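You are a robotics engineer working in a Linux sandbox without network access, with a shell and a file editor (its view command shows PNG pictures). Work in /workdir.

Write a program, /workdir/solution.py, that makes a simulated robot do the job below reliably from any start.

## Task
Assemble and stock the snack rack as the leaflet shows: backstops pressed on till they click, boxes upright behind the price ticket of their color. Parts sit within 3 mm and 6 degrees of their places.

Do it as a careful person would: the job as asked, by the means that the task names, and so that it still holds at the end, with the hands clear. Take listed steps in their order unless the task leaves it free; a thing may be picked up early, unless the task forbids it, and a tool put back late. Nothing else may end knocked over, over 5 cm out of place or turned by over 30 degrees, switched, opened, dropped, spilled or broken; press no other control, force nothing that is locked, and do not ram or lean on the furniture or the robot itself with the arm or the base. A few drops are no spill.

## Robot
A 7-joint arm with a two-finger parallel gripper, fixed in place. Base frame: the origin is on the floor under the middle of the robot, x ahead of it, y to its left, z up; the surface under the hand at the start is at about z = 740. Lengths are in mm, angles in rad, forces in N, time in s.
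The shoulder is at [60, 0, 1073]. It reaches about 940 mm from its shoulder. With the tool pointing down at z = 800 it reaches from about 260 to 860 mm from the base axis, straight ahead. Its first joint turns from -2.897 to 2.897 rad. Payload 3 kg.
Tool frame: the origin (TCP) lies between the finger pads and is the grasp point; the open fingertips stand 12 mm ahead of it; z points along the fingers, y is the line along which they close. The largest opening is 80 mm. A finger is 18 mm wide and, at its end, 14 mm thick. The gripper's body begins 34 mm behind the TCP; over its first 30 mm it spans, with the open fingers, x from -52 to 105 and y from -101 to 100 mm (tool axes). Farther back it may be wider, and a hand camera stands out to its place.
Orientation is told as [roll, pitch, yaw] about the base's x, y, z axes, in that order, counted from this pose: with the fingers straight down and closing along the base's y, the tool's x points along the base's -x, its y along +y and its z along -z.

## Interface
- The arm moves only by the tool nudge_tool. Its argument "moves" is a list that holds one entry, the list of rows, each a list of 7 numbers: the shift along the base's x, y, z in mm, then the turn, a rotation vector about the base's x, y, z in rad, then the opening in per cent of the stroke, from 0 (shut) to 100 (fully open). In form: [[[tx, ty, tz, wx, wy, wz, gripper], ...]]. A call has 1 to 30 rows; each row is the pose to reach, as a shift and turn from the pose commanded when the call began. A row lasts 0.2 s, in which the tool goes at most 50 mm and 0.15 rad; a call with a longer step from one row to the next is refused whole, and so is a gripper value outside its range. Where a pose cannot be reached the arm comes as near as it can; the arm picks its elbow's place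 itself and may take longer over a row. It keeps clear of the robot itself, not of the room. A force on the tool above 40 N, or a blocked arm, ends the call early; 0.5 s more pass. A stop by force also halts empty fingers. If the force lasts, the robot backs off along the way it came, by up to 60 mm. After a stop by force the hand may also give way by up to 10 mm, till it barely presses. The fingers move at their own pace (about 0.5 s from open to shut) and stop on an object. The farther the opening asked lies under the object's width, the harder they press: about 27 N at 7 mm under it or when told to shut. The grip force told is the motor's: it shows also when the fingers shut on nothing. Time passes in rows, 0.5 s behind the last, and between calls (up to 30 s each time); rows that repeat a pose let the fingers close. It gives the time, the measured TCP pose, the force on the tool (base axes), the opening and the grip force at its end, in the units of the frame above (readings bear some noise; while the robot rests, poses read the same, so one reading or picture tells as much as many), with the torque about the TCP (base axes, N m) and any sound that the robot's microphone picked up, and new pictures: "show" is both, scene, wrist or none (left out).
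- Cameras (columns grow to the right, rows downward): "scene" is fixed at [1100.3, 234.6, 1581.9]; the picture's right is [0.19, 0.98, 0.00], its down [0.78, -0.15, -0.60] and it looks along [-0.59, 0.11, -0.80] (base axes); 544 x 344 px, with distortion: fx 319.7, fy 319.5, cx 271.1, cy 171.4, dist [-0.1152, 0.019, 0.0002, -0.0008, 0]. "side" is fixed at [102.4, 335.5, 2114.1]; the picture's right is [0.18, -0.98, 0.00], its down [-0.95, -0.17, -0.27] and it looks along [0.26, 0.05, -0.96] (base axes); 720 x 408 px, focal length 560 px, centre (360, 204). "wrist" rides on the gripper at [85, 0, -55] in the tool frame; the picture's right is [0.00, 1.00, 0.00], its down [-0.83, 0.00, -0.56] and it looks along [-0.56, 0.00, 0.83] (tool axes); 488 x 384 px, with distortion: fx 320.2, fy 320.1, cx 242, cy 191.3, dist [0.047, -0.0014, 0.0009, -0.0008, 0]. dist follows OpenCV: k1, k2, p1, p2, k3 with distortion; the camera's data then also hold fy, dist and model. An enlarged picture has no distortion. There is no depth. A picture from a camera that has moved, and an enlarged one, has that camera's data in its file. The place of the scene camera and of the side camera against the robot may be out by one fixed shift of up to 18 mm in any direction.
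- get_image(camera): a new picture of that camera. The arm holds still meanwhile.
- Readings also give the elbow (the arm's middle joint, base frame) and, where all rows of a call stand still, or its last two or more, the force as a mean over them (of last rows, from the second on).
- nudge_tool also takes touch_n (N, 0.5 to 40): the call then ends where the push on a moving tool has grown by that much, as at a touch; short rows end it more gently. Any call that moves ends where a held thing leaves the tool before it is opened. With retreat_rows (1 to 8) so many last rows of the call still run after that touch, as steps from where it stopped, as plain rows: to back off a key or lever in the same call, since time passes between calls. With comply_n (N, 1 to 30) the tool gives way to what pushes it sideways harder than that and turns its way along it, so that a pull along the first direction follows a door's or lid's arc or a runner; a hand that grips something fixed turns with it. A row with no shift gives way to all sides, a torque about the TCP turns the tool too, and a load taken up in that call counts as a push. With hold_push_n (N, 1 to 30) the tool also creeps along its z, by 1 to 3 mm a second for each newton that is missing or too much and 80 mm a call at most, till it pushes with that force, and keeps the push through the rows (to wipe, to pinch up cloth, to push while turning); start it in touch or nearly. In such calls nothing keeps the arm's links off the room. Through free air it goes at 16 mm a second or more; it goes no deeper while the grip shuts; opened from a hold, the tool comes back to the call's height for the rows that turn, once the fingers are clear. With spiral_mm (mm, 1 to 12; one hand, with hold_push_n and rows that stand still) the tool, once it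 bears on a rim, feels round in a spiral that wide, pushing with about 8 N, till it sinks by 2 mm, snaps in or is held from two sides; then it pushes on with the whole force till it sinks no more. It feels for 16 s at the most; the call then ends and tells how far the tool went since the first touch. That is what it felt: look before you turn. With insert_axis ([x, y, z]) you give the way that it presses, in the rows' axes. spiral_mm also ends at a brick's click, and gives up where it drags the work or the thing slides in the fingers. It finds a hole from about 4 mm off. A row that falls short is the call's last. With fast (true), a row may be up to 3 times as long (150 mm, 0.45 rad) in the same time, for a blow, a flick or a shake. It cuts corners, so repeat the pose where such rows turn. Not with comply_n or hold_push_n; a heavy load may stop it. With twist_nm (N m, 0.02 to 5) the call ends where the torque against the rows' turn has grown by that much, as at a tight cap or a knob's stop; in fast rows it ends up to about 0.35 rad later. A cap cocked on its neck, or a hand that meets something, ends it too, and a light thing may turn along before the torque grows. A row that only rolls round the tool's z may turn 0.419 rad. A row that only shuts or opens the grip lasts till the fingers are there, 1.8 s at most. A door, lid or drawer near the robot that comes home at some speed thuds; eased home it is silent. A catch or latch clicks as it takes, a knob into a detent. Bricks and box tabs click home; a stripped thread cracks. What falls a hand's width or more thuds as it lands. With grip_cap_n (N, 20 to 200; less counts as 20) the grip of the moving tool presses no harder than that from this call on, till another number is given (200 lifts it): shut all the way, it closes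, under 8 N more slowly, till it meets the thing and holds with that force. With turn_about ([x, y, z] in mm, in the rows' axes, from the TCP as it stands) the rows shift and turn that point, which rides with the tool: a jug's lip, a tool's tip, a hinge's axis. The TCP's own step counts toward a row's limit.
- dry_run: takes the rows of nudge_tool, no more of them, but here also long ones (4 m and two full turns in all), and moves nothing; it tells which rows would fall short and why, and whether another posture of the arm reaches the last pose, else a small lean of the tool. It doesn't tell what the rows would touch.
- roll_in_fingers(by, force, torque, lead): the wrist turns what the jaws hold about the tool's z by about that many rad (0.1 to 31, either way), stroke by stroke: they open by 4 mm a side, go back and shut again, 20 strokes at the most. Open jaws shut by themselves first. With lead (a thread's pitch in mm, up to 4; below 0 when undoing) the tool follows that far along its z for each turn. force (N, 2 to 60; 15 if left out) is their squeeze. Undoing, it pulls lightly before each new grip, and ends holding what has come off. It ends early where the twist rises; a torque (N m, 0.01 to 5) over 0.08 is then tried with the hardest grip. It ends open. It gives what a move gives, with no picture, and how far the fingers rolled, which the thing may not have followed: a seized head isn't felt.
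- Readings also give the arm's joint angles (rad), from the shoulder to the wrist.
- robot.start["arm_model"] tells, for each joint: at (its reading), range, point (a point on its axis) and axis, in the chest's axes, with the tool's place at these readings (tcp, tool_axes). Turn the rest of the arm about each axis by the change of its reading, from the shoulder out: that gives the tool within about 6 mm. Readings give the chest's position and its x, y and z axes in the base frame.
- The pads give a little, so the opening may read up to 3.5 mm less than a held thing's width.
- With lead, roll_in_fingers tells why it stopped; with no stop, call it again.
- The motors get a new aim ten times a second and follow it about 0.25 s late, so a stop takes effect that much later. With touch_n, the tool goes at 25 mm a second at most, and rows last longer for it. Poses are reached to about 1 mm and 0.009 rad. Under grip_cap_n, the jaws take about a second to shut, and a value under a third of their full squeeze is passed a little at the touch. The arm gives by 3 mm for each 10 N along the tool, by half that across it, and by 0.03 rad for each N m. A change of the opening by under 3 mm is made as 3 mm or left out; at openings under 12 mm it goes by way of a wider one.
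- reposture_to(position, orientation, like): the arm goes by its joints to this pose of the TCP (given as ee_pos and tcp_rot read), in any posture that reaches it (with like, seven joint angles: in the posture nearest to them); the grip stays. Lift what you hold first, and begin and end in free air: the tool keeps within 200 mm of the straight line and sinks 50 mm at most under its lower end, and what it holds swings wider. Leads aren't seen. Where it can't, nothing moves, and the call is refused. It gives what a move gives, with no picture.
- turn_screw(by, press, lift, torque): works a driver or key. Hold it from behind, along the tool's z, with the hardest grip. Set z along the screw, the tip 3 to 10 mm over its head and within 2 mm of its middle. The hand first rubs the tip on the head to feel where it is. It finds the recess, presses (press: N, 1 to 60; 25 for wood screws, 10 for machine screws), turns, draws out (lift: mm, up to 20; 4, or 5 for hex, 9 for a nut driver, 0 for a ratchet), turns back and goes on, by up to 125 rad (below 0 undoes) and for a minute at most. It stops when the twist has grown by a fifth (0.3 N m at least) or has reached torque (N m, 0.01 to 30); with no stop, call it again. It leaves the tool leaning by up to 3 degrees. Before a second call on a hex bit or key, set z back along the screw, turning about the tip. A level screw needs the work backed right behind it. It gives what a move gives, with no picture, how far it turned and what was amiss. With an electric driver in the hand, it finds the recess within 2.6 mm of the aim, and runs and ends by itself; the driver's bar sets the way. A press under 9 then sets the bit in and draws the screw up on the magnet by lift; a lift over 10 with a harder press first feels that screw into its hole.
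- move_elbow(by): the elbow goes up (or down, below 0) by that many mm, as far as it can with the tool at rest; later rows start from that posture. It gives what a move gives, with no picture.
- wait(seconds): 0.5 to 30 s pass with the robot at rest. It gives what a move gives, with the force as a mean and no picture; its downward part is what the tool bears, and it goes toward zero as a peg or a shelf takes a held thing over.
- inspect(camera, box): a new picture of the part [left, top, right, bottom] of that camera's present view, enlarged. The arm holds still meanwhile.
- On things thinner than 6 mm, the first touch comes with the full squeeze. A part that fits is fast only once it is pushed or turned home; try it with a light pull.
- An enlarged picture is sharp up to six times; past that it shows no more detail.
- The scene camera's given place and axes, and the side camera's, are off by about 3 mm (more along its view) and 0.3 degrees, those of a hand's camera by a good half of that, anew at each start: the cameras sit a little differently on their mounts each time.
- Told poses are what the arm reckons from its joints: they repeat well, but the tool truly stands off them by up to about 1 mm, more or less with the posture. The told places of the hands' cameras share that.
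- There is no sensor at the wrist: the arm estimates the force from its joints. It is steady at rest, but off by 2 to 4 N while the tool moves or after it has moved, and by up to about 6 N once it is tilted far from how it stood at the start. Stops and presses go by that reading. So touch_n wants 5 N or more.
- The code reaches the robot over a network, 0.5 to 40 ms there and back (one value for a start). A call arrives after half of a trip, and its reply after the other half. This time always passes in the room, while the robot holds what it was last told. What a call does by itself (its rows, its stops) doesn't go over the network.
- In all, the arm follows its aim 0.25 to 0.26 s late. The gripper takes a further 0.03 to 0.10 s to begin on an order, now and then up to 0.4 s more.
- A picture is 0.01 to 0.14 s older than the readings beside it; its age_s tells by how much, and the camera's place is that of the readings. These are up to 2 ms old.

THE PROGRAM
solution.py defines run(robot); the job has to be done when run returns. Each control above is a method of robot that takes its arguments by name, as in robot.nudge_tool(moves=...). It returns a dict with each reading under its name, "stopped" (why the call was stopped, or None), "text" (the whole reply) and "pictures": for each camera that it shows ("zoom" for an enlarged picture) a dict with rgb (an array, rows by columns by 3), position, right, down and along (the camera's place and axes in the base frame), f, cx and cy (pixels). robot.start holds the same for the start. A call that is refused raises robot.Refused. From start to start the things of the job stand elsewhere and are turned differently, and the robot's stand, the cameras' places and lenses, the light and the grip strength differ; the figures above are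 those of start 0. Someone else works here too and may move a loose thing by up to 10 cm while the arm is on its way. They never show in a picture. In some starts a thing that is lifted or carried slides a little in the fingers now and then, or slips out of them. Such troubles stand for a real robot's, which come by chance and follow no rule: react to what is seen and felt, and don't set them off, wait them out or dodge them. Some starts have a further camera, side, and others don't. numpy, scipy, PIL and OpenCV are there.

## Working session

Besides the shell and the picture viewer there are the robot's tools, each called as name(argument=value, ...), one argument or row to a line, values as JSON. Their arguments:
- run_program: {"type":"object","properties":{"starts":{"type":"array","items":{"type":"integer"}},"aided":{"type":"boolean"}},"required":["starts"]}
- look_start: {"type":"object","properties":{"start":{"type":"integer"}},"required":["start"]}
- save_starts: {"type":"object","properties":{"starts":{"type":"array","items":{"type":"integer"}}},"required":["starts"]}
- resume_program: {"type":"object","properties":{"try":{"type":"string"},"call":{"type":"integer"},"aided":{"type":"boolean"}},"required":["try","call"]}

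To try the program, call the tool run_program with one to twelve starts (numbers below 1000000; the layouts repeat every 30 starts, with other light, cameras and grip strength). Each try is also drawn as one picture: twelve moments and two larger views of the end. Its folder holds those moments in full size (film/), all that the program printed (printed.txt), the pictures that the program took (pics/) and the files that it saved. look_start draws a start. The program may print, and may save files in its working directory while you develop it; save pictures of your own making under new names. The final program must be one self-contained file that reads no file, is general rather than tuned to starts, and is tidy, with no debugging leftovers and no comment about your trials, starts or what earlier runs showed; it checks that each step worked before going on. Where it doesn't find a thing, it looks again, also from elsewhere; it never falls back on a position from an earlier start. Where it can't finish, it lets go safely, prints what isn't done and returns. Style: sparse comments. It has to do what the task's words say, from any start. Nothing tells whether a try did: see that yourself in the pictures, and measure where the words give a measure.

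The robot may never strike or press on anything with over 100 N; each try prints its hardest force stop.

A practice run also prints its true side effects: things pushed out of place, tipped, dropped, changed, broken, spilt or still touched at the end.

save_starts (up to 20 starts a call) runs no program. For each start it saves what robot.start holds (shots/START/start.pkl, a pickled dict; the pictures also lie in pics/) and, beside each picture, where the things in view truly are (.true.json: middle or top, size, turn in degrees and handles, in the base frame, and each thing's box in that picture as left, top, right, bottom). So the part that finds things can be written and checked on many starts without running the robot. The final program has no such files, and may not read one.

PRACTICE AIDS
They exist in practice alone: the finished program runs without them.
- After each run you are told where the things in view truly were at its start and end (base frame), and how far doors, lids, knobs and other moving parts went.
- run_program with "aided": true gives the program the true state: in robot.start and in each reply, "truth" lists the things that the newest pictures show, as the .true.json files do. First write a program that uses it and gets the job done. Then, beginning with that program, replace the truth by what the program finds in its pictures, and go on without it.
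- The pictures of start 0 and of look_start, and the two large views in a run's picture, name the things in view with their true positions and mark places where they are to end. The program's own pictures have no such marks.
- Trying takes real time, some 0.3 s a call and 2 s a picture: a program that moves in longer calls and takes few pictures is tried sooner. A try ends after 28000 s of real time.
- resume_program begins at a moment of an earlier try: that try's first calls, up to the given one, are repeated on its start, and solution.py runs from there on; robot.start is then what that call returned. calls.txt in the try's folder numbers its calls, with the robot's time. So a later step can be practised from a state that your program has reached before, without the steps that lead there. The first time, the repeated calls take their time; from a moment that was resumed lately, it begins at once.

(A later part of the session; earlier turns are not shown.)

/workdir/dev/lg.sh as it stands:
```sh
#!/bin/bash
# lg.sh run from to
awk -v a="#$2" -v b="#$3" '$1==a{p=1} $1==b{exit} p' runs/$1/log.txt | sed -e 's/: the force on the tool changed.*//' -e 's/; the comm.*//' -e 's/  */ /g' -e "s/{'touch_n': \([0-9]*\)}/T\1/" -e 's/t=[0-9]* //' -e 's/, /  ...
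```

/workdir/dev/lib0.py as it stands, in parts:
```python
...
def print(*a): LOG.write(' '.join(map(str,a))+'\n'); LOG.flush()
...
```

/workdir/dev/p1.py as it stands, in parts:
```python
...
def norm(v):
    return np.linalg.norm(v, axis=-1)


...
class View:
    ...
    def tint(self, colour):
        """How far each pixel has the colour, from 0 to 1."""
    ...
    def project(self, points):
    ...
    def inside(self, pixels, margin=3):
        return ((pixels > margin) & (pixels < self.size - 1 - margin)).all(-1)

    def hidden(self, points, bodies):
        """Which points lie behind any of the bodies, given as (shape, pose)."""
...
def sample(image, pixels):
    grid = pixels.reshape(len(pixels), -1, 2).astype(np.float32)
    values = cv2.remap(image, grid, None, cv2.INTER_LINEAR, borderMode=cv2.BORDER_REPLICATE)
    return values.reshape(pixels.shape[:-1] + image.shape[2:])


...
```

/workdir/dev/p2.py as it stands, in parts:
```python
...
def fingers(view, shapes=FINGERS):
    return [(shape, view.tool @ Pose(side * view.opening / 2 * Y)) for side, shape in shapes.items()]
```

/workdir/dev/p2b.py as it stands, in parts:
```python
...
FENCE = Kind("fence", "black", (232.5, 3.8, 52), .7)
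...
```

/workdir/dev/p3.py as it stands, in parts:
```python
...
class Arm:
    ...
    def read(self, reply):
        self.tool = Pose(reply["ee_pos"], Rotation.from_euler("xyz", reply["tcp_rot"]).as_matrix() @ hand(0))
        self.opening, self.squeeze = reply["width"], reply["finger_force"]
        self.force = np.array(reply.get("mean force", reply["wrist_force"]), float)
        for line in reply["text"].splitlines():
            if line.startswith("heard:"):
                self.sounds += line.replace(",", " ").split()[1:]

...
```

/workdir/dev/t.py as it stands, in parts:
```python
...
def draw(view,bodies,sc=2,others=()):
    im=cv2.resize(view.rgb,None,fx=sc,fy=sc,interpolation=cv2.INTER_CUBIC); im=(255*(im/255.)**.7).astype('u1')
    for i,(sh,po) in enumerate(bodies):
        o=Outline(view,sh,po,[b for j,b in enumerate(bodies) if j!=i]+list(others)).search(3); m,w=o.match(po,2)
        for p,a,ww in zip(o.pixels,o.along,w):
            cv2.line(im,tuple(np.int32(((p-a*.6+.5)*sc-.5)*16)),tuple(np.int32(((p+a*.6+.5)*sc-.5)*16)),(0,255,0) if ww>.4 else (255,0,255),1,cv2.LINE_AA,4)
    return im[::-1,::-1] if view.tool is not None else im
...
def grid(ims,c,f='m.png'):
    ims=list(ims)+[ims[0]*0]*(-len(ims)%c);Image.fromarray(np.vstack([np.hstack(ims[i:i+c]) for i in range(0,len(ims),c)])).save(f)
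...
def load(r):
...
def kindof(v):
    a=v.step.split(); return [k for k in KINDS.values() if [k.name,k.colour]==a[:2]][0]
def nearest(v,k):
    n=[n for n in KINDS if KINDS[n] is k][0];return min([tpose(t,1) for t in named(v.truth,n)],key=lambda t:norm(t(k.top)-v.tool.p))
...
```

run_program(
  starts=[2,4,9,12,14,19],
  aided=true,
)

```text
start 2: the program ran to its end; ended at 402 s after 325 calls; force stops 0; side effects: none; picture: runs/013_start2/film.png
truly, at the start (base frame, mm): snack rack base middle [545.0, 272.0, 780.0], turned -43.0 degrees; front fence middle [852.0, 127.0, 770.0], turned -52.0 degrees; lane divider middle [688.0, 127.0, 773.0], turned -52.0 degrees; lane divider middle [721.0, 83.0, 773.0], turned -52.0 degrees; red price ticket middle [796.0, 2.0, 762.0], turned -52.0 degrees; green price ticket middle [844.0, 39.0, 762.0], turned -52.0 degrees; blue price ticket middle [749.0, -35.0, 762.0], turned -52.0 degrees; box of raisins middle [393.0, 566.0, 794.0], turned -48.0 degrees; box of raisins middle [393.0, 446.0, 794.0], turned -48.0 degrees; box of mints middle [453.0, 499.0, 794.0], turned -48.0 degrees; box of mints middle [274.0, 580.0, 794.0], turned -48.0 degrees; box of almonds middle [333.0, 633.0, 794.0], turned -48.0 degrees; box of almonds middle [334.0, 513.0, 794.0], turned -48.0 degrees; backstop middle [212.0, 522.0, 776.0], turned -48.0 degrees; backstop middle [270.0, 456.0, 776.0], turned -48.0 degrees; backstop middle [329.0, 391.0, 776.0], turned -48.0 degrees
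truly, at the end (base frame, mm): snack rack base middle [545.0, 272.0, 780.0], turned -43.0 degrees; front fence middle [514.0, 239.0, 778.0], turned -43.0 degrees; lane divider middle [527.0, 313.0, 781.0], turned -43.0 degrees; lane divider middle [586.0, 258.0, 781.0], turned -43.0 degrees; red price ticket middle [436.0, 273.0, 770.0], turned -43.0 degrees; green price ticket middle [495.0, 219.0, 770.0], turned -43.0 degrees; blue price ticket middle [554.0, 164.0, 770.0], turned -42.0 degrees; box of raisins middle [472.0, 312.0, 802.0], turned -43.0 degrees; box of raisins middle [502.0, 342.0, 802.0], turned -43.0 degrees; box of mints middle [531.0, 258.0, 802.0], turned -43.0 degrees; box of mints middle [560.0, 288.0, 802.0], turned -43.0 degrees; box of almonds middle [590.0, 204.0, 802.0], turned -43.0 degrees; box of almonds middle [619.0, 235.0, 802.0], turned -42.0 degrees; backstop middle [524.0, 368.0, 784.0], turned -43.0 degrees; backstop middle [583.0, 314.0, 784.0], turned -43.0 degrees; backstop middle [642.0, 260.0, 784.0], turned -43.0 degrees
The rack is assembled and stocked.

start 4: the program ran to its end; ended at 427 s after 344 calls; force stops 4, the hardest at 50 N; side effects: none; picture: runs/013_start4/film.png
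truly, at the start (base frame, mm): snack rack base middle [525.0, 402.0, 780.0], turned -37.0 degrees; front fence middle [813.0, 229.0, 770.0], turned -49.0 degrees; lane divider middle [649.0, 218.0, 773.0], turned -49.0 degrees; lane divider middle [685.0, 177.0, 773.0], turned -49.0 degrees; red price ticket middle [765.0, 101.0, 762.0], turned -49.0 degrees; green price ticket middle [810.0, 140.0, 762.0], turned -49.0 degrees; blue price ticket middle [720.0, 61.0, 762.0], turned -49.0 degrees; box of raisins middle [337.0, 664.0, 794.0], turned -45.0 degrees; box of raisins middle [344.0, 544.0, 794.0], turned -45.0 degrees; box of mints middle [400.0, 600.0, 794.0], turned -45.0 degrees; box of mints middle [217.0, 672.0, 794.0], turned -45.0 degrees; box of almonds middle [273.0, 728.0, 794.0], turned -45.0 degrees; box of almonds middle [280.0, 608.0, 794.0], turned -45.0 degrees; backstop middle [158.0, 610.0, 776.0], turned -45.0 degrees; backstop middle [220.0, 548.0, 776.0], turned -45.0 degrees; backstop middle [282.0, 485.0, 776.0], turned -45.0 degrees
truly, at the end (base frame, mm): snack rack base middle [525.0, 402.0, 780.0], turned -37.0 degrees; front fence middle [497.0, 366.0, 778.0], turned -37.0 degrees; lane divider middle [504.0, 440.0, 781.0], turned -37.0 degrees; lane divider middle [567.0, 392.0, 781.0], turned -37.0 degrees; red price ticket middle [463.0, 364.0, 767.0], turned -38.0 degrees; green price ticket middle [810.0, 141.0, 762.0], turned -49.0 degrees; blue price ticket middle [543.0, 295.0, 770.0], turned -37.0 degrees; box of raisins middle [449.0, 434.0, 802.0], turned -38.0 degrees; box of raisins middle [475.0, 470.0, 802.0], turned -36.0 degrees; box of mints middle [512.0, 386.0, 802.0], turned -38.0 degrees; box of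 mints middle [539.0, 420.0, 802.0], turned -38.0 degrees; box of almonds middle [576.0, 337.0, 802.0], turned -38.0 degrees; box of almonds middle [601.0, 371.0, 802.0], turned -37.0 degrees; backstop middle [496.0, 496.0, 784.0], turned -37.0 degrees; backstop middle [559.0, 447.0, 784.0], turned -37.0 degrees; backstop middle [623.0, 399.0, 784.0], turned -37.0 degrees
could not fit the red ticket: stopped in row 7: the force on the tool passed its limit at 50 N (the readings are from after the stop)
not done: red ticket at x = -80, y = -73.6; green ticket at x = 0, y = -73.6

start 9: the program ran to its end; ended at 428 s after 331 calls; force stops 0; side effects: none; picture: runs/013_start9/film.png
truly, at the start (base frame, mm): snack rack base middle [773.0, -63.0, 780.0], turned -91.0 degrees; front fence middle [818.0, -404.0, 770.0], turned -93.0 degrees; lane divider middle [694.0, -297.0, 773.0], turned -93.0 degrees; lane divider middle [691.0, -352.0, 773.0], turned -93.0 degrees; red price ticket middle [695.0, -462.0, 762.0], turned -93.0 degrees; green price ticket middle [755.0, -465.0, 762.0], turned -93.0 degrees; blue price ticket middle [635.0, -459.0, 762.0], turned -93.0 degrees; box of raisins middle [851.0, 234.0, 794.0], turned -88.0 degrees; box of raisins middle [774.0, 141.0, 794.0], turned -88.0 degrees; box of mints middle [854.0, 144.0, 794.0], turned -88.0 degrees; box of mints middle [767.0, 320.0, 794.0], turned -88.0 degrees; box of almonds middle [847.0, 324.0, 794.0], turned -88.0 degrees; box of almonds middle [771.0, 230.0, 794.0], turned -88.0 degrees; backstop middle [682.0, 315.0, 776.0], turned -88.0 degrees; backstop middle [686.0, 227.0, 776.0], turned -88.0 degrees; backstop middle [689.0, 139.0, 776.0], turned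 -88.0 degrees
truly, at the end (base frame, mm): snack rack base middle [773.0, -63.0, 780.0], turned -91.0 degrees; front fence middle [728.0, -62.0, 778.0], turned -91.0 degrees; lane divider middle [792.0, -24.0, 781.0], turned -91.0 degrees; lane divider middle [790.0, -104.0, 781.0], turned -91.0 degrees; red price ticket middle [702.0, 18.0, 770.0], turned -91.0 degrees; green price ticket middle [700.0, -62.0, 770.0], turned -91.0 degrees; blue price ticket middle [699.0, -142.0, 770.0], turned -91.0 degrees; box of raisins middle [756.0, 17.0, 802.0], turned -92.0 degrees; box of raisins middle [798.0, 16.0, 802.0], turned -91.0 degrees; box of mints middle [754.0, -63.0, 802.0], turned -92.0 degrees; box of mints middle [796.0, -64.0, 802.0], turned -91.0 degrees; box of almonds middle [752.0, -143.0, 802.0], turned -91.0 degrees; box of almonds middle [795.0, -144.0, 802.0], turned -91.0 degrees; backstop middle [832.0, 15.0, 784.0], turned -91.0 degrees; backstop middle [830.0, -65.0, 784.0], turned -91.0 degrees; backstop middle [829.0, -145.0, 784.0], turned -91.0 degrees
The rack is assembled and stocked.

start 12: the program ran to its end; ended at 425 s after 332 calls; force stops 0; side effects: none; picture: runs/013_start12/film.png
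truly, at the start (base frame, mm): snack rack base middle [635.0, 387.0, 780.0], turned -50.0 degrees; front fence middle [910.0, 222.0, 770.0], turned -42.0 degrees; lane divider middle [748.0, 192.0, 773.0], turned -42.0 degrees; lane divider middle [789.0, 155.0, 773.0], turned -42.0 degrees; red price ticket middle [878.0, 89.0, 762.0], turned -42.0 degrees; green price ticket middle [918.0, 134.0, 762.0], turned -42.0 degrees; blue price ticket middle [838.0, 44.0, 762.0], turned -42.0 degrees; box of raisins middle [454.0, 638.0, 794.0], turned -41.0 degrees; box of raisins middle [469.0, 518.0, 794.0], turned -41.0 degrees; box of mints middle [522.0, 578.0, 794.0], turned -41.0 degrees; box of mints middle [334.0, 637.0, 794.0], turned -41.0 degrees; box of almonds middle [387.0, 697.0, 794.0], turned -41.0 degrees; box of almonds middle [401.0, 578.0, 794.0], turned -41.0 degrees; backstop middle [279.0, 572.0, 776.0], turned -41.0 degrees; backstop middle [345.0, 514.0, 776.0], turned -41.0 degrees; backstop middle [411.0, 456.0, 776.0], turned -41.0 degrees
truly, at the end (base frame, mm): snack rack base middle [635.0, 387.0, 780.0], turned -50.0 degrees; front fence middle [601.0, 358.0, 778.0], turned -50.0 degrees; lane divider middle [623.0, 429.0, 781.0], turned -50.0 degrees; lane divider middle [675.0, 367.0, 781.0], turned -50.0 degrees; red price ticket middle [528.0, 401.0, 770.0], turned -49.0 degrees; green price ticket middle [580.0, 340.0, 770.0], turned -49.0 degrees; blue price ticket middle [631.0, 279.0, 770.0], turned -50.0 degrees; box of raisins middle [568.0, 436.0, 802.0], turned -50.0 degrees; box of raisins middle [601.0, 463.0, 802.0], turned -50.0 degrees; box of mints middle [621.0, 375.0, 802.0], turned -50.0 degrees; box of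 mints middle [653.0, 403.0, 802.0], turned -50.0 degrees; box of almonds middle [672.0, 314.0, 802.0], turned -50.0 degrees; box of almonds middle [705.0, 341.0, 802.0], turned -50.0 degrees; backstop middle [627.0, 485.0, 784.0], turned -50.0 degrees; backstop middle [679.0, 424.0, 784.0], turned -50.0 degrees; backstop middle [731.0, 363.0, 784.0], turned -50.0 degrees
The rack is assembled and stocked.

start 14: the program ran to its end; ended at 255 s after 192 calls; force stops 0; side effects: none; picture: runs/013_start14/film.png
truly, at the start (base frame, mm): snack rack base middle [641.0, 377.0, 780.0], turned -48.0 degrees; front fence middle [897.0, 214.0, 770.0], turned -37.0 degrees; lane divider middle [739.0, 171.0, 773.0], turned -37.0 degrees; lane divider middle [783.0, 138.0, 773.0], turned -37.0 degrees; red price ticket middle [876.0, 79.0, 762.0], turned -37.0 degrees; green price ticket middle [913.0, 127.0, 762.0], turned -37.0 degrees; blue price ticket middle [840.0, 31.0, 762.0], turned -37.0 degrees; box of raisins middle [440.0, 639.0, 794.0], turned -44.0 degrees; box of raisins middle [450.0, 519.0, 794.0], turned -44.0 degrees; box of mints middle [505.0, 577.0, 794.0], turned -44.0 degrees; box of mints middle [320.0, 644.0, 794.0], turned -44.0 degrees; box of almonds middle [376.0, 702.0, 794.0], turned -44.0 degrees; box of almonds middle [385.0, 582.0, 794.0], turned -44.0 degrees; backstop middle [263.0, 582.0, 776.0], turned -44.0 degrees; backstop middle [326.0, 520.0, 776.0], turned -44.0 degrees; backstop middle [389.0, 459.0, 776.0], turned -44.0 degrees
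truly, at the end (base frame, mm): snack rack base middle [641.0, 377.0, 780.0], turned -48.0 degrees; front fence middle [629.0, 324.0, 786.0], turned -48.0 degrees; lane divider middle [628.0, 419.0, 781.0], turned -48.0 degrees; lane divider middle [681.0, 360.0, 781.0], turned -48.0 degrees; red price ticket middle [882.0, 88.0, 762.0], turned -37.0 degrees; green price ticket middle [918.0, 135.0, 762.0], turned -37.0 degrees; blue price ticket middle [845.0, 40.0, 762.0], turned -37.0 degrees; box of raisins middle [440.0, 639.0, 794.0], turned -44.0 degrees; box of raisins middle [450.0, 519.0, 794.0], turned -44.0 degrees; box of mints middle [505.0, 577.0, 794.0], turned -44.0 degrees; box of mints middle [320.0, 644.0, 794.0], turned -44.0 degrees; box of almonds middle [376.0, 702.0, 794.0], turned -44.0 degrees; box of almonds middle [385.0, 582.0, 794.0], turned -44.0 degrees; backstop middle [630.0, 475.0, 784.0], turned -48.0 degrees; backstop middle [684.0, 416.0, 784.0], turned -49.0 degrees; backstop middle [737.0, 356.0, 784.0], turned -48.0 degrees
could not fit the black fence: it is not in the fingers
not done: black fence at x = 0, y = -45.6; green box at x = 0, y = 23; red box at x = -80, y = 23; blue box at x = 80, y = 23; green box at x = 0, y = -19.2; red box at x = -80, y = -19.2; blue box at x = 80, y = -19.2; blue ticket at x = 80, y = -73.6; red ticket at x = -80, y = -73.6; green ticket at x = 0, y = -73.6

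start 19: the program ran to its end; ended at 442 s after 343 calls; force stops 0; side effects: none; picture: runs/013_start19/film.png
truly, at the start (base frame, mm): snack rack base middle [592.0, 427.0, 780.0], turned -46.0 degrees; front fence middle [901.0, 259.0, 770.0], turned -44.0 degrees; lane divider middle [739.0, 234.0, 773.0], turned -44.0 degrees; lane divider middle [778.0, 196.0, 773.0], turned -44.0 degrees; red price ticket middle [865.0, 127.0, 762.0], turned -44.0 degrees; green price ticket middle [906.0, 171.0, 762.0], turned -44.0 degrees; blue price ticket middle [823.0, 84.0, 762.0], turned -44.0 degrees; box of raisins middle [435.0, 704.0, 794.0], turned -50.0 degrees; box of raisins middle [432.0, 584.0, 794.0], turned -50.0 degrees; box of mints middle [493.0, 635.0, 794.0], turned -50.0 degrees; box of mints middle [315.0, 721.0, 794.0], turned -50.0 degrees; box of almonds middle [377.0, 773.0, 794.0], turned -50.0 degrees; box of almonds middle [374.0, 652.0, 794.0], turned -50.0 degrees; backstop middle [252.0, 665.0, 776.0], turned -50.0 degrees; backstop middle [309.0, 598.0, 776.0], turned -50.0 degrees; backstop middle [365.0, 530.0, 776.0], turned -50.0 degrees
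truly, at the end (base frame, mm): snack rack base middle [592.0, 427.0, 780.0], turned -46.0 degrees; front fence middle [556.0, 399.0, 785.0], turned -46.0 degrees; lane divider middle [577.0, 468.0, 781.0], turned -46.0 degrees; lane divider middle [633.0, 411.0, 781.0], turned -46.0 degrees; red price ticket middle [484.0, 433.0, 770.0], turned -46.0 degrees; green price ticket middle [540.0, 376.0, 770.0], turned -46.0 degrees; blue price ticket middle [596.0, 319.0, 770.0], turned -46.0 degrees; box of raisins middle [521.0, 469.0, 802.0], turned -46.0 degrees; box of raisins middle [552.0, 499.0, 802.0], turned -46.0 degrees; box of mints middle [579.0, 415.0, 802.0], turned -46.0 degrees; box of mints middle [608.0, 444.0, 802.0], turned -46.0 degrees; box of almonds middle [633.0, 356.0, 802.0], turned -46.0 degrees; box of almonds middle [664.0, 385.0, 802.0], turned -46.0 degrees; backstop middle [577.0, 524.0, 784.0], turned -46.0 degrees; backstop middle [633.0, 467.0, 784.0], turned -46.0 degrees; backstop middle [689.0, 409.0, 784.0], turned -46.0 degrees
The rack is assembled and stocked.
```

```bash
cd /workdir; python3 dev/gr.py runs/013_*
```

```text
013_start12 OK boxmax 1.3 shorts [] real 629 cpu 15
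      #193 box blue (80, 23): do stopped in row 4: the held thing left the tool
013_start14 ['front fence (0, -45.5) [31.4  1.1  8. ] yaw0 tilt4', 'box of raisins (-80, 23) [-153.3  -69.9   -8. ] yaw4 tilt0', 'box of raisins (-80, -19.2) [-153.3  -27.7   -8. ] yaw4 tilt0', 'red price ticket (-80, -73.5) [456.   59.2  -8. ] yaw11 tilt0'] boxmax 410.7 shorts [] real 332 cpu 8
      #150 fence black (0, -45.6): do it is not seen in its place
      #161 fence black (0, -45.6): do it is not in the fingers
      #168 fence black (0, -45.6): do it is not in the fingers
      #175 fence black (0, -45.6): do it is not in the fingers
      #182 fence black (0, -45.6): do it is not in the fingers
013_start19 ['front fence (0, -45.5) [-4.9  0.2  7. ] yaw0 tilt4'] boxmax 2.7 shorts [4.1] real 665 cpu 15
013_start2 OK boxmax 1.5 shorts [] real 579 cpu 15
013_start4 ['red price ticket (-80, -73.5) [53.4  5.8 -3. ] yaw-1 tilt90', 'green price ticket (0, -73.5) [384.7  36.6  -8. ] yaw-12 tilt0'] boxmax 2.1 shorts [11.2, 4.0] real 628 cpu 15
      #318 ticket red (-80, -73.6): do stopped in row 15: the held thing left the tool
      #333 ticket red (-80, -73.6): do stopped in row 12: the force on the tool passed its limit at 
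      #336 ticket red (-80, -73.6): do stopped in row 7: the force on the tool passed its limit at 4
      #339 ticket red (-80, -73.6): do stopped in row 7: the force on the tool passed its limit at 4
      #342 ticket red (-80, -73.6): do stopped in row 7: the force on the tool passed its limit at 5
013_start9 OK boxmax 0.9 shorts [] real 636 cpu 15
      #25 divider white (-40, 17.4): do stopped in row 4: the held thing left the tool
box mean [[0.2, -0.2], [-0.1, -1.0], [-0.2, 0.0], [-0.3, 0.1], [-0.0, -0.1], [-0.3, -0.5]] sd [0.5 1. ]
```

```bash
cd /workdir; bash dev/lg.sh 013_start14 131 156; echo ....; awk '/STEP fence/,/STEP box/' runs/013_start19/log.txt | sed -e 's/: the force on the tool changed.*//' -e 's/  */ /g' | tail -42 | cut -c1-130; echo ....; bash dev/lg.sh 013_start4 308 336
```

```text
 #131 2 [ 0. 0. 50.] g24.0 [721.1 83.7 809.4] F [-0.4 0.4 -1.9] w 24.1 0.0 
 #132 18 [ 5.4 90.6 50.3] g26.0 [726.9 174.8 860.0] F [0.6 -0.4 -0.7] w 24.1 0.0 
 #133 pic 35 wrist
 sight 0.79 fence err [-30.5 10.5 0.9] yaw -0.0 tilt 0.2/0
 #134 4 [ 75. 23.2 -41.6] g26.0 [802.4 197.8 819.9] F [1.4 0.0 0.6] w 24.1 0.0 
 #135 7 [ 0. 0. -34.] g26.0 T7 [802.6 198.5 784.9] F [0.2 -1.2 1.2] w 24.1 0.0 
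 #136 2 [0. 0. 0.] g0.0 [801.8 198.2 784.6] F [2.2 -0.4 -0.2] w 3.9 24.5 
 #137 4 [ 0. 0. 45.] g0.0 [802.0 198.0 829.6] F [-0.7 0.0 -1.5] w 3.9 23.6 
 #138 pic 36 wrist
 held 0.78 slid 0.2 fence err [-30.1 -0.1 0.8] yaw -0.5 tilt 0.2/0
 #139 12 [-207.8 165.2 83.2] g0.0 [594.0 362.9 912.8] F [0.1 0.1 -1.2] w 3.9 24.0 
 #140 pic 37 wrist
 held 0.74 slid 0.2 fence err [-30.3 0.1 0.9] yaw 0.3 tilt 0.5/0
 track 0.77 base err [-0.2 0.8 -0.6] yaw 0.1 tilt 0.0/0
 #141 5 [ -0.4 -0.5 -91.5] g0.0 [593.8 362.0 821.5] F [1.4 -0.6 -0.2] w 3.9 24.8 
 #142 pic 38 wrist
 held 0.78 slid 3.8 fence err [-30.7 -0.1 -3. ] yaw -0.0 tilt 0.6/1
 track 0.81 base err [-0.1 0.9 -0.5] yaw 0.0 tilt 0.0/0
 #143 1 [ 0.1 -0. -8.3] g0.0 [594.0 362.5 813.4] F [1.6 -0.1 0.3] w 3.9 23.7 
 #144 24 [ 0. 0. -19.] g0.0 {'touch_n': 5.5} [593.8 362.8 797.1] F [0.7 -0.5 1.7] w 3.9 23.9 ['stopped in row 24
 short 1.7 fence err [-31.4 -0.3 -8.5] yaw 0.0 tilt 0.0/4
 #145 2 [0. 0. 0.] g16.0 [593.9 362.7 797.1] F [0.9 0.0 0.1] w 16.0 0.2 
 #146 3 [ 0. 0. 32.] g16.0 [593.3 363.2 828.9] F [1.1 -0.7 -0.5] w 16.0 0.0 
 #147 4 [-81.4 0.7 41.3] g16.0 [511.9 363.1 870.0] F [1.1 -1.0 -0.6] w 16.0 0.1 
 #148 pic 39 wrist
 track 0.73 base err [ 0. 0.9 -0.6] yaw 0.0 tilt 0.0/0
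 sight 0.35 fence err [-38.9 -2.1 -8.7] yaw 0.4 tilt 0.6/4
TROUBLE it is not seen in its place
 #149 2 [0. 0. 0.] g16.0 [512.1 363.1 869.9] F [1.4 -1.1 -0.5] w 16.0 0.2 
 #150 3 [ 0. 0. 32.] g16.0 [511.7 362.6 902.2] F [0.8 -0.6 -0.7] w 16.0 0.1 
AGAIN do it is not seen in its place
STEP fence black (0 -45.6)
 #151 6 [ 13.5 -15.4 -36. ] g18.0 [525.9 347.7 866.4] F [1.6 -1.2 -0.2] w 19.0 0.1 
 #152 pic 40 wrist
 sight 0.38 fence err [-37.7 -16.6 -8.4] yaw -7.1 tilt 0.3/4
 #153 14 [ 224.5 -232.6 220. ] g18.0 [750.7 115.0 1086.1] F [0.6 -0.5 -0.7] w 19.0 0.0 
 #154 pic 41 wrist
 seen 0.59 fence err [245.2 -9.5 -14.4] yaw 10.8 tilt 0.2/4
 seen 0.64 blue price err [-2.3 0.8 0.8] yaw -0.2 tilt 0.0/0
 seen 0.69 red price err [-1.6 0.6 0.8] yaw 0.3 tilt 0.0/0
 seen 0.59 green price err [-1.5 -0. 0.8] yaw -0.1 tilt 0.0/0
 #155 11 [ -12.1 38.1 -226.6] g26.0 [738.0 152.9 860.0] F [0.4 0.3 0.0] w 26.0 0.1 
....
STEP fence black (0, -45.6)
 #143 t=186 12 [ 95.4 -206. -29. ] g34.0 [777.3, 196.8, 828.2] F [1.1, 1.9, 0.5] w 34.0 0.1 
 #144 pic 35 wrist
holder 0.8111133022691881 [778. 197.23 742.32] [-84.5 -82.36 -0. ]
 #145 t=187 2 [ 0.3 -0. -50. ] g34.0 [777.5, 197.4, 779.1] F [1.1, 1.2, -0.2] w 34.0 0.0 
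 #146 t=189 5 [ 0. 0. -20.] g34.0 {'touch_n': 7} [777.2, 197.3, 758.4] F [0.3, 1.1, -0.3] w 34.0 0.0 
 #147 t=190 2 [0. 0. 0.] g6.0 [777.2, 197.2, 758.4] F [0.3, 0.9, -0.1] w 9.2 18.8 
 #148 t=195 17 [-84.5 -82.4 0. ] g6.0 [693.3, 114.8, 759.0] F [1.3, 1.6, -2.3] w 9.2 19.2 
 #149 t=196 2 [0. 0. 0.] g24.0 [693.4, 114.9, 758.3] F [1.0, 0.7, -0.1] w 24.1 0.1 
 #150 t=197 2 [ 0. 0. 50.] g24.0 [693.0, 114.2, 808.3] F [1.2, 2.0, -0.7] w 24.1 0.0 
 #151 t=201 18 [44.5 60.6 49. ] g26.0 [737.5, 174.9, 857.5] F [0.5, 2.8, -0.4] w 24.1 0.1 
 #152 pic 36 wrist
 sight 0.76 fence err [ 6.1 10. -0.8] yaw -0.1 tilt 1.0/0
 #153 t=202 4 [ 89.4 3.8 -40.6] g26.0 [827.6, 179.5, 818.0] F [-0.2, 1.9, -0.6] w 24.1 0.1 
 #154 t=204 7 [ 0. 0. -34.] g26.0 {'touch_n': 7} [827.1, 179.3, 782.9] F [1.1, 1.1, 0.1] w 24.1 0.2 
 #155 t=205 2 [0. 0. 0.] g0.0 [827.1, 179.3, 782.9] F [-0.1, 2.4, 1.0] w 4.0 37.6 
 #156 t=207 4 [ 0. 0. 45.] g0.0 [826.6, 178.9, 827.3] F [0.5, 1.1, -2.4] w 4.0 37.9 
 #157 pic 37 wrist
 held 0.76 slid 1.1 fence err [ 5.5 -0.3 -2.4] yaw -0.1 tilt 0.8/0
 #158 t=210 14 [-267.9 216.2 86.1] g0.0 [559.0, 395.0, 913.9] F [0.7, 0.7, -1.7] w 4.0 37.9 
 #159 pic 38 wrist
 held 0.80 slid 2.4 fence err [ 4.4 -0. -4.2] yaw 0.0 tilt 0.6/1
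 track 0.70 base err [ 0.3 0.1 -0.8] yaw 0.2 tilt 0.0/0
 #160 t=212 5 [ 0. -0. -89.9] g0.0 [559.1, 395.2, 823.9] F [1.0, 2.9, -0.4] w 4.0 37.9 
 #161 pic 39 wrist
 held 0.83 slid 2.4 fence err [ 5.2 -0.5 -6.6] yaw 0.3 tilt 0.4/1
 track 0.69 base err [ 0.6 0.3 -0.4] yaw 0.3 tilt 0.0/0
 #162 t=213 1 [ 0.4 -0.1 -9.2] g0.0 [559.6, 395.2, 815.3] F [1.3, 2.2, -1.2] w 4.0 37.9 
 #163 t=216 24 [ 0. 0. -19.] g0.0 {'touch_n': 5.5} [559.8, 394.7, 806.6] F [0.1, 1.2, -0.4] w 4.0 37.8 ['stopped in row 15
 #164 t=217 1 [-0.1 -0.6 0.5] g0.0 [559.7, 394.3, 807.0] F [1.2, 2.0, 0.6] w 4.0 37.7 
 #165 t=220 14 [ 0. 0. -11.] g0.0 {'touch_n': 5.5} [561.0, 394.2, 797.8] F [2.7, 0.5, 4.1] w 4.0 38.0 
 short 0.7 fence err [ 5. -0.7 -7.4] yaw 0.3 tilt 0.0/3
 #166 t=222 2 [0. 0. 0.] g16.0 [561.0, 394.2, 797.6] F [1.2, 1.1, 0.2] w 16.0 0.0 
 #167 t=223 3 [ 0. 0. 32.] g16.0 [559.1, 394.2, 827.7] F [2.4, 0.7, -1.4] w 16.0 0.1 
 #168 t=224 4 [-81.3 -1.9 44. ] g16.0 [478.1, 392.7, 871.8] F [1.3, 1.9, -1.7] w 16.0 0.1 
 #169 pic 40 wrist
 track 0.56 base err [ 0.6 -0.1 -0.5] yaw 0.2 tilt 0.0/0
 sight 0.47 fence err [-1.6 2.7 -7.6] yaw 0.2 tilt 0.4/4
 miss [-7.24 3.28 -0.18] -0.001
STEP box green (0, 23)
....
 #308 pic 82 wrist
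 track 0.64 base err [-0.1 0.2 -0.3] yaw -0.4 tilt 0.0/0
 sight 0.94 blue price err [ 0.4 -0.5 0.8] yaw -0.3 tilt 1.2/0
 miss [-0.27 -1.61 1.22] 0.001
STEP ticket red (-80 -73.6)
 #309 14 [ 222.1 -192.8 -13.2] g64.0 [765.3 101.8 818.8] F [1.8 0.9 2.8] w 64.1 0.1 
 #310 pic 83 wrist
 sight 0.93 red price err [ 0.5 1. -0.7] yaw 0.4 tilt 0.8/0
 #311 1 [ 0.2 -0.7 -17.9] g64.0 [765.8 101.1 801.7] F [0.9 1.4 1.0] w 64.1 0.1 
 #312 6 [ 0. 0. -27.5] g64.0 T7 [765.3 101.2 773.8] F [-0.5 2.1 0.3] w 64.1 0.0 
 #313 2 [0. 0. 0.] g47.0 [765.7 101.0 774.6] F [2.2 2.4 2.8] w 49.9 17.7 
 #314 4 [ 0. 0. 45.] g47.0 [764.8 100.8 819.0] F [0.2 1.4 -0.8] w 49.9 17.6 
 #315 pic 84 wrist
 held 0.73 slid -0.1 red price err [ 0.6 0.9 -0.2] yaw 0.4 tilt 0.8/0
 #316 17 [-349.2 291. 85.5] g47.0 [417.0 391.3 904.1] F [1.0 0.2 1.7] w 47.0 0.1 ['heard: thud' 'stopped in row 15: the held thing left the tool
TROUBLE stopped in row 15: the held thing left the tool
 #317 2 [0. 0. 0.] g57.0 [416.9 391.4 904.3] F [0.7 1.8 1.4] w 57.1 0.1 
 #318 3 [ 0. 0. 32.] g57.0 [417.4 390.9 936.1] F [0.1 1.0 0.9] w 57.1 0.0 
AGAIN do stopped in row 15: the held thing left the tool
STEP ticket red (-80 -73.6)
 #319 17 [ 348.9 -290.2 -117.4] g64.0 [766.1 100.3 818.8] F [0.7 0.6 0.4] w 64.1 0.1 
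 #320 pic 85 wrist
 sight 0.00 red price err [395.8 53.3 -5.9] yaw -11.4 tilt 0.7/90
 #321 12 [-58.3 78.2 274.2] g64.0 [707.5 178.9 1093.0] F [1.0 0.5 0.2] w 64.1 0.1 
 #322 pic 86 wrist
 seen 0.56 green price err [-0.7 -0.6 -0.2] yaw -0.7 tilt 0.1/0
 #323 10 [ 34.2 -10.9 -3.3] g64.0 [741.8 168.5 1089.7] F [-1.1 1.4 -0.2] w 64.1 0.0 
 #324 pic 87 wrist
 #325 13 [-101.8 -24.8 3.3] g64.0 [640.1 143.8 1092.6] F [0.1 1.1 0.3] w 64.1 0.1 
 #326 pic 88 wrist
 #327 10 [ 89.1 111.3 -18. ] g64.0 [728.5 255.0 1075.2] F [0.7 0.8 -1.0] w 64.1 0.0 
 #328 pic 89 wrist
 #329 12 [-297.4 46.9 18. ] g64.0 [431.4 301.7 1092.7] F [0.5 0.9 -0.9] w 64.1 0.1 
 #330 pic 90 wrist
 seen 0.39 red price err [-67.9 71.3 2.5] yaw 4.6 tilt 0.1/90
 #331 12 [ 13.8 159. -265.9] g64.0 [446.5 460.4 861.8] F [0.4 1.1 1.7] w 64.1 0.5 ['stopped in row 12: the force on the tool passed its limit at 41 N 
TROUBLE stopped in row 12: the force on the tool passed its limit at 41 N (the readings are from after the stop)
 #332 2 [0. 0. 0.] g64.0 [446.3 460.7 862.0] F [0.4 1.4 1.1] w 64.1 0.1 
 #333 3 [ 0. 0. 32.] g64.0 [446.0 460.5 893.0] F [0.5 1.8 0.1] w 64.1 0.0 
AGAIN do stopped in row 12: the force on the tool passed its limit at 41 N (the readings are from after the stop)
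STEP ticket red (-80 -73.6)
 #334 7 [ -0.9 0.5 -66.8] g64.0 [445.7 461.0 861.9] F [0.0 0.5 1.6] w 64.1 0.1 ['stopped in row 7: the force on the tool passed its limit at 49 N (the
TROUBLE stopped in row 7: the force on the tool passed its limit at 49 N (the readings are from after the stop)
 #335 2 [0. 0. 0.] g64.0 [445.7 461.0 862.0] F [-0.1 0.3 1.2] w 64.1 0.1 
```

```bash
cd /workdir
grep -h "seen.*fence\|sight.*fence" runs/01[0-3]*/log.txt | sed 's/  */ /g' | cut -c1-70; cat > /tmp/a.py <<'E'
exec(open('dev/t.py').read())
ims=[]
for r,ns in (('013_start14',(7,35,36,38)),('013_start19',(36,39))):
    V,B=load('runs/'+r)
    for n in ns:
        v=V[n-1];ims.append(draw(v,[(FENCE.standing,nearest(v,FENCE))][:n<0],1,fingers(v)))
grid(ims,3)
E
python3 /tmp/a.py
```

```text
 seen 0.59 fence err [ 0.1 -2.5 -1.2] yaw 0.4 tilt 0.6/0
 sight 0.56 fence err [13.3 0.9 -1. ] yaw 0.7 tilt 0.6/0
 sight 0.82 fence err [-0.6 0.8 -1.1] yaw 0.4 tilt 0.1/0
 sight 0.89 fence err [-0.8 1. -1.1] yaw 0.5 tilt 0.2/0
 sight 0.58 fence err [ 0.1 0.1 -0.6] yaw 0.3 tilt 0.1/0
 seen 0.63 fence err [ 1. -1.6 -1.2] yaw 1.0 tilt 0.4/0
 sight 0.93 fence err [-0.3 0.5 -1.3] yaw 0.3 tilt 0.3/0
 sight 0.61 fence err [ 1.2 -0.1 -0.9] yaw -0.5 tilt 0.1/0
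 seen 0.55 fence err [-0.8 6.8 0.8] yaw -0.2 tilt 0.1/0
 sight 0.89 fence err [-0.8 0.7 0.7] yaw 0.0 tilt 0.3/0
 sight 0.62 fence err [-0.1 -0. -0.1] yaw -0.3 tilt 0.1/0
 seen 0.63 fence err [-1.3 6.9 -0.1] yaw -0.1 tilt 0.1/0
 sight 0.77 fence err [ 0.4 -0.6 -0.1] yaw 0.1 tilt 0.2/0
 sight 0.62 fence err [ 0.6 0.2 -0.7] yaw -0.2 tilt 0.1/0
 seen 0.62 fence err [ 1.1 -1.4 -1.2] yaw 0.9 tilt 0.4/0
 seen 0.57 fence err [-0.8 7.2 0.8] yaw -0.2 tilt 0.1/0
 sight 0.75 fence err [0.8 0.4 0.6] yaw -0.2 tilt 0.4/0
 sight 0.64 fence err [-0. 0.6 -0.2] yaw 0.2 tilt 0.7/0
 seen 0.63 fence err [-0.8 6.8 -0.3] yaw -0.1 tilt 0.0/0
 sight 0.72 fence err [-0.2 -0.7 -0.7] yaw -0.1 tilt 0.2/0
 sight 0.59 fence err [ 0.1 0.7 -0.7] yaw -0.1 tilt 0.7/0
 seen 0.61 fence err [0.8 1.1 0.2] yaw 0.1 tilt 0.1/0
 sight 0.86 fence err [ 1. -0.1 0.4] yaw 0.0 tilt 0.1/0
 sight 0.63 fence err [-7.4 0.3 -1.3] yaw -0.1 tilt 1.4/0
 sight 0.64 fence err [ 0.7 0.3 -0.7] yaw 0.0 tilt 0.7/0
 sight 0.64 fence err [ 0.7 0.5 -1.2] yaw 0.0 tilt 1.0/0
 seen 0.62 fence err [ 1.1 -1. -1.1] yaw 0.9 tilt 0.4/0
 sight 0.82 fence err [ 0.5 -0.6 -1.1] yaw 0.3 tilt 0.3/0
 sight 0.61 fence err [ 0.6 -0. -0.7] yaw -0.6 tilt 0.9/0
 seen 0.60 fence err [0.7 2.2 0.2] yaw -0.6 tilt 0.7/0
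 sight 0.71 fence err [ 1.5 -0.7 -0. ] yaw -0.3 tilt 0.5/0
 sight 0.62 fence err [ 0.3 0. -0.3] yaw 0.5 tilt 0.9/0
 seen 0.62 fence err [-21.5 6.3 1. ] yaw -0.2 tilt 0.3/0
 sight 0.79 fence err [-30.5 10.5 0.9] yaw -0.0 tilt 0.2/0
 sight 0.35 fence err [-38.9 -2.1 -8.7] yaw 0.4 tilt 0.6/4
 sight 0.38 fence err [-37.7 -16.6 -8.4] yaw -7.1 tilt 0.3/4
 seen 0.59 fence err [245.2 -9.5 -14.4] yaw 10.8 tilt 0.2/4
 sight 0.55 fence err [238.1 -13.7 -16.9] yaw 10.4 tilt 1.9/4
 sight 0.55 fence err [237.7 -14.2 -18.5] yaw 10.3 tilt 2.2/4
 sight 0.56 fence err [237.3 -14.8 -18.8] yaw 10.5 tilt 1.8/4
 sight 0.56 fence err [237.2 -14.7 -18.9] yaw 10.5 tilt 1.7/4
 seen 0.60 fence err [ 0.9 3.9 -0.7] yaw -0.5 tilt 0.7/0
 sight 0.76 fence err [ 6.1 10. -0.8] yaw -0.1 tilt 1.0/0
 sight 0.47 fence err [-1.6 2.7 -7.6] yaw 0.2 tilt 0.4/4
 seen 0.61 fence err [-0. -2.5 -1. ] yaw 0.5 tilt 0.7/0
 sight 0.60 fence err [ 1.2 4.5 -0.4] yaw 0.5 tilt 0.9/0
 sight 0.58 fence err [-0.1 0.8 -0.6] yaw 0.3 tilt 0.9/0
 seen 0.61 fence err [ 0.7 -1.3 -0.7] yaw 1.0 tilt 0.4/0
 sight 0.82 fence err [ 0.4 -0.4 -0.8] yaw 0.4 tilt 0.3/0
 sight 0.58 fence err [ 1.1 0.2 -0.6] yaw -0.4 tilt 1.3/0
 seen 0.63 fence err [-1.1 7.1 -0. ] yaw -0.1 tilt 0.1/0
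 sight 0.72 fence err [ 0.5 -0.8 -0.5] yaw -0.4 tilt 0.1/0
 sight 0.61 fence err [ 0.5 0. -0.5] yaw -0.2 tilt 0.8/0
```

View /workdir/m.png

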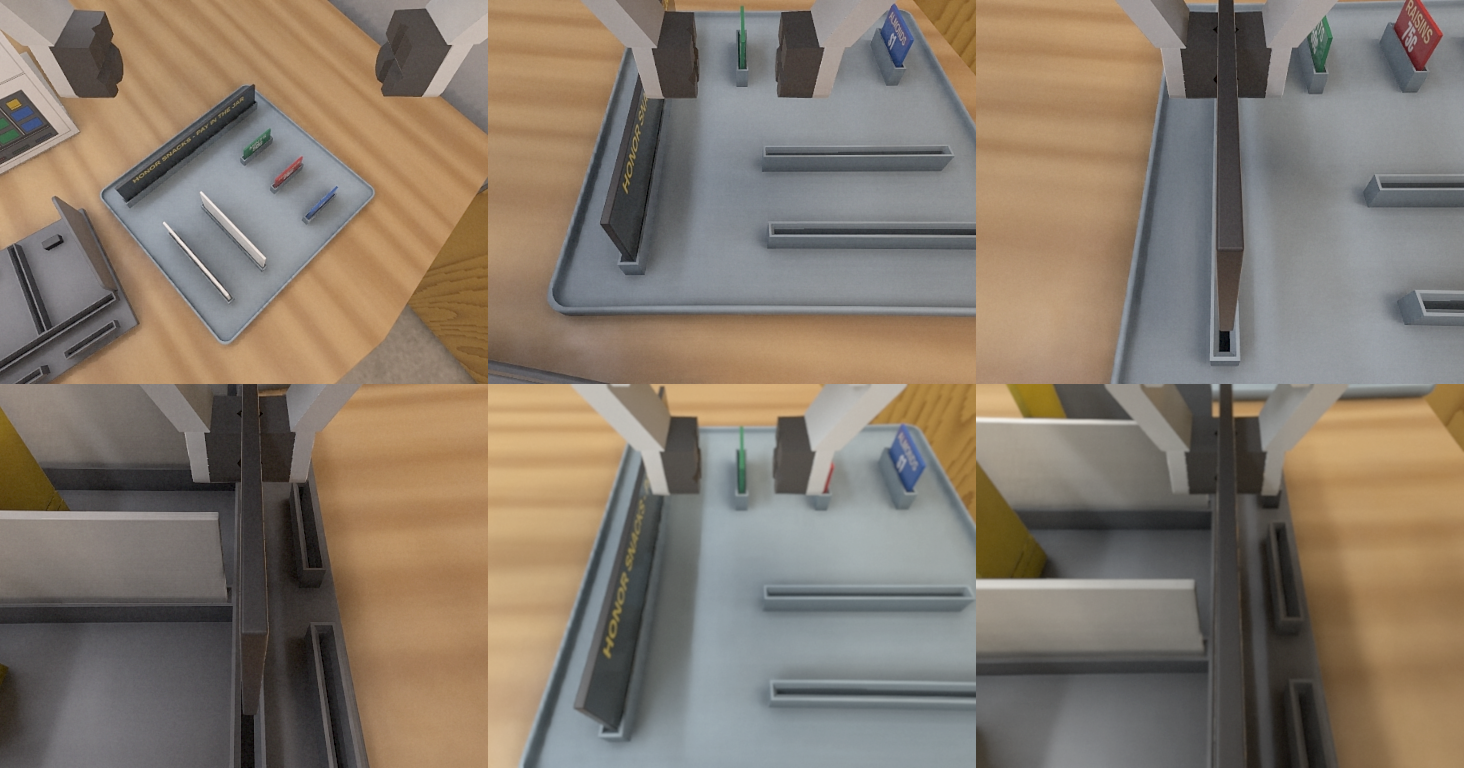

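```bash
cd /workdir; cat dev/t2.py; cat > /tmp/a.py <<'E'
exec(open('dev/t.py').read())
import collections
S=collections.defaultdict(list)
for r in sorted(glob.glob('runs/01[0-3]*')):
    if not os.path.exists(r+'/cal.pkl'): continue
    V,B=load(r)
    for v in V:
        if 'sight' in v.tag and v.tag.count('sight')==1:
            k=kindof(v);t=nearest(v,k)
            if norm(t.p-v.tool.p)>200: continue
            if k.plate: P=np.array([k.length*k.size*a+Z*(14+(k.height-14)*b) for a in np.linspace(-.46,.46,12) for b in (.15,.4,.65,.88)])
            else: P=k.marks
            P=t(P);px=v.project(P);ok=v.inside(px)&~v.hidden(P,fingers(v))
            S[k.name,k.colour,'track' in v.tag].append(sample(v.tint(k.colour),px[ok]).mean())
for k,s in sorted(S.items()): print(k,len(s),np.percentile(s,[0,10,50,100]))
E
python3 /tmp/a.py
```

```text
exec(open('dev/t.py').read())
R={};rng=np.random.default_rng(0)
for r in sorted(glob.glob(sys.argv[1])):
    V,B=load(r);j=job(B)
    for i,v in enumerate(V):
        if 'sight' not in v.tag or not v.step.startswith(tuple(sys.argv[2:])): continue
        k=kindof(v);t=nearest(v,k)
        if k is DIVIDER: t=min([tpose(t,1) for t in named(v.truth,'div')],key=lambda t:abs(t.inv()(v.tool.p)[0]-45))
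        for n in range(3):
            p=j.sight(v,k,t@Pose().nudged(rng.uniform(-1,1,6)*[5,5,.5,0,0,.03]),fingers(v))
            e=t.inv()(p.p) if p else np.ones(3)*99
            R.setdefault(k.name,[]).append([*abs(e),float(OUT[-1].split()[1])])
            if abs(e@k.length)>2.5: print(r,i,k.name,e,OUT[-1])
for k,a in R.items(): print(k,len(a),np.percentile(a,[0,50,90,100],axis=0).T.ravel())
('backstop', 'yellow', False) 45 [0.14 0.22 0.71 1.  ]
('backstop', 'yellow', True) 36 [0.51 0.7  0.93 1.  ]
('box', 'blue', False) 32 [1. 1. 1. 1.]
('box', 'blue', True) 30 [1. 1. 1. 1.]
('box', 'green', False) 23 [1. 1. 1. 1.]
('box', 'green', True) 22 [1. 1. 1. 1.]
('box', 'red', False) 24 [1. 1. 1. 1.]
('box', 'red', True) 22 [1. 1. 1. 1.]
('divider', 'white', False) 34 [0.25 0.26 0.51 0.85]
('divider', 'white', True) 31 [0.19 0.25 0.45 0.62]
('fence', 'black', False) 18 [0.7  0.76 0.81 0.91]
('fence', 'black', True) 15 [0.77 0.81 0.85 0.89]
('ticket', 'blue', False) 11 [0.53 0.71 0.74 0.79]
('ticket', 'blue', True) 11 [0.33 0.4  0.55 0.68]
('ticket', 'green', False) 8 [0.56 0.57 0.63 0.7 ]
('ticket', 'green', True) 8 [0.5  0.57 0.64 0.66]
('ticket', 'red', False) 9 [0.52 0.53 0.59 0.65]
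('ticket', 'red', True) 8 [0.29 0.3  0.38 0.5 ]
```

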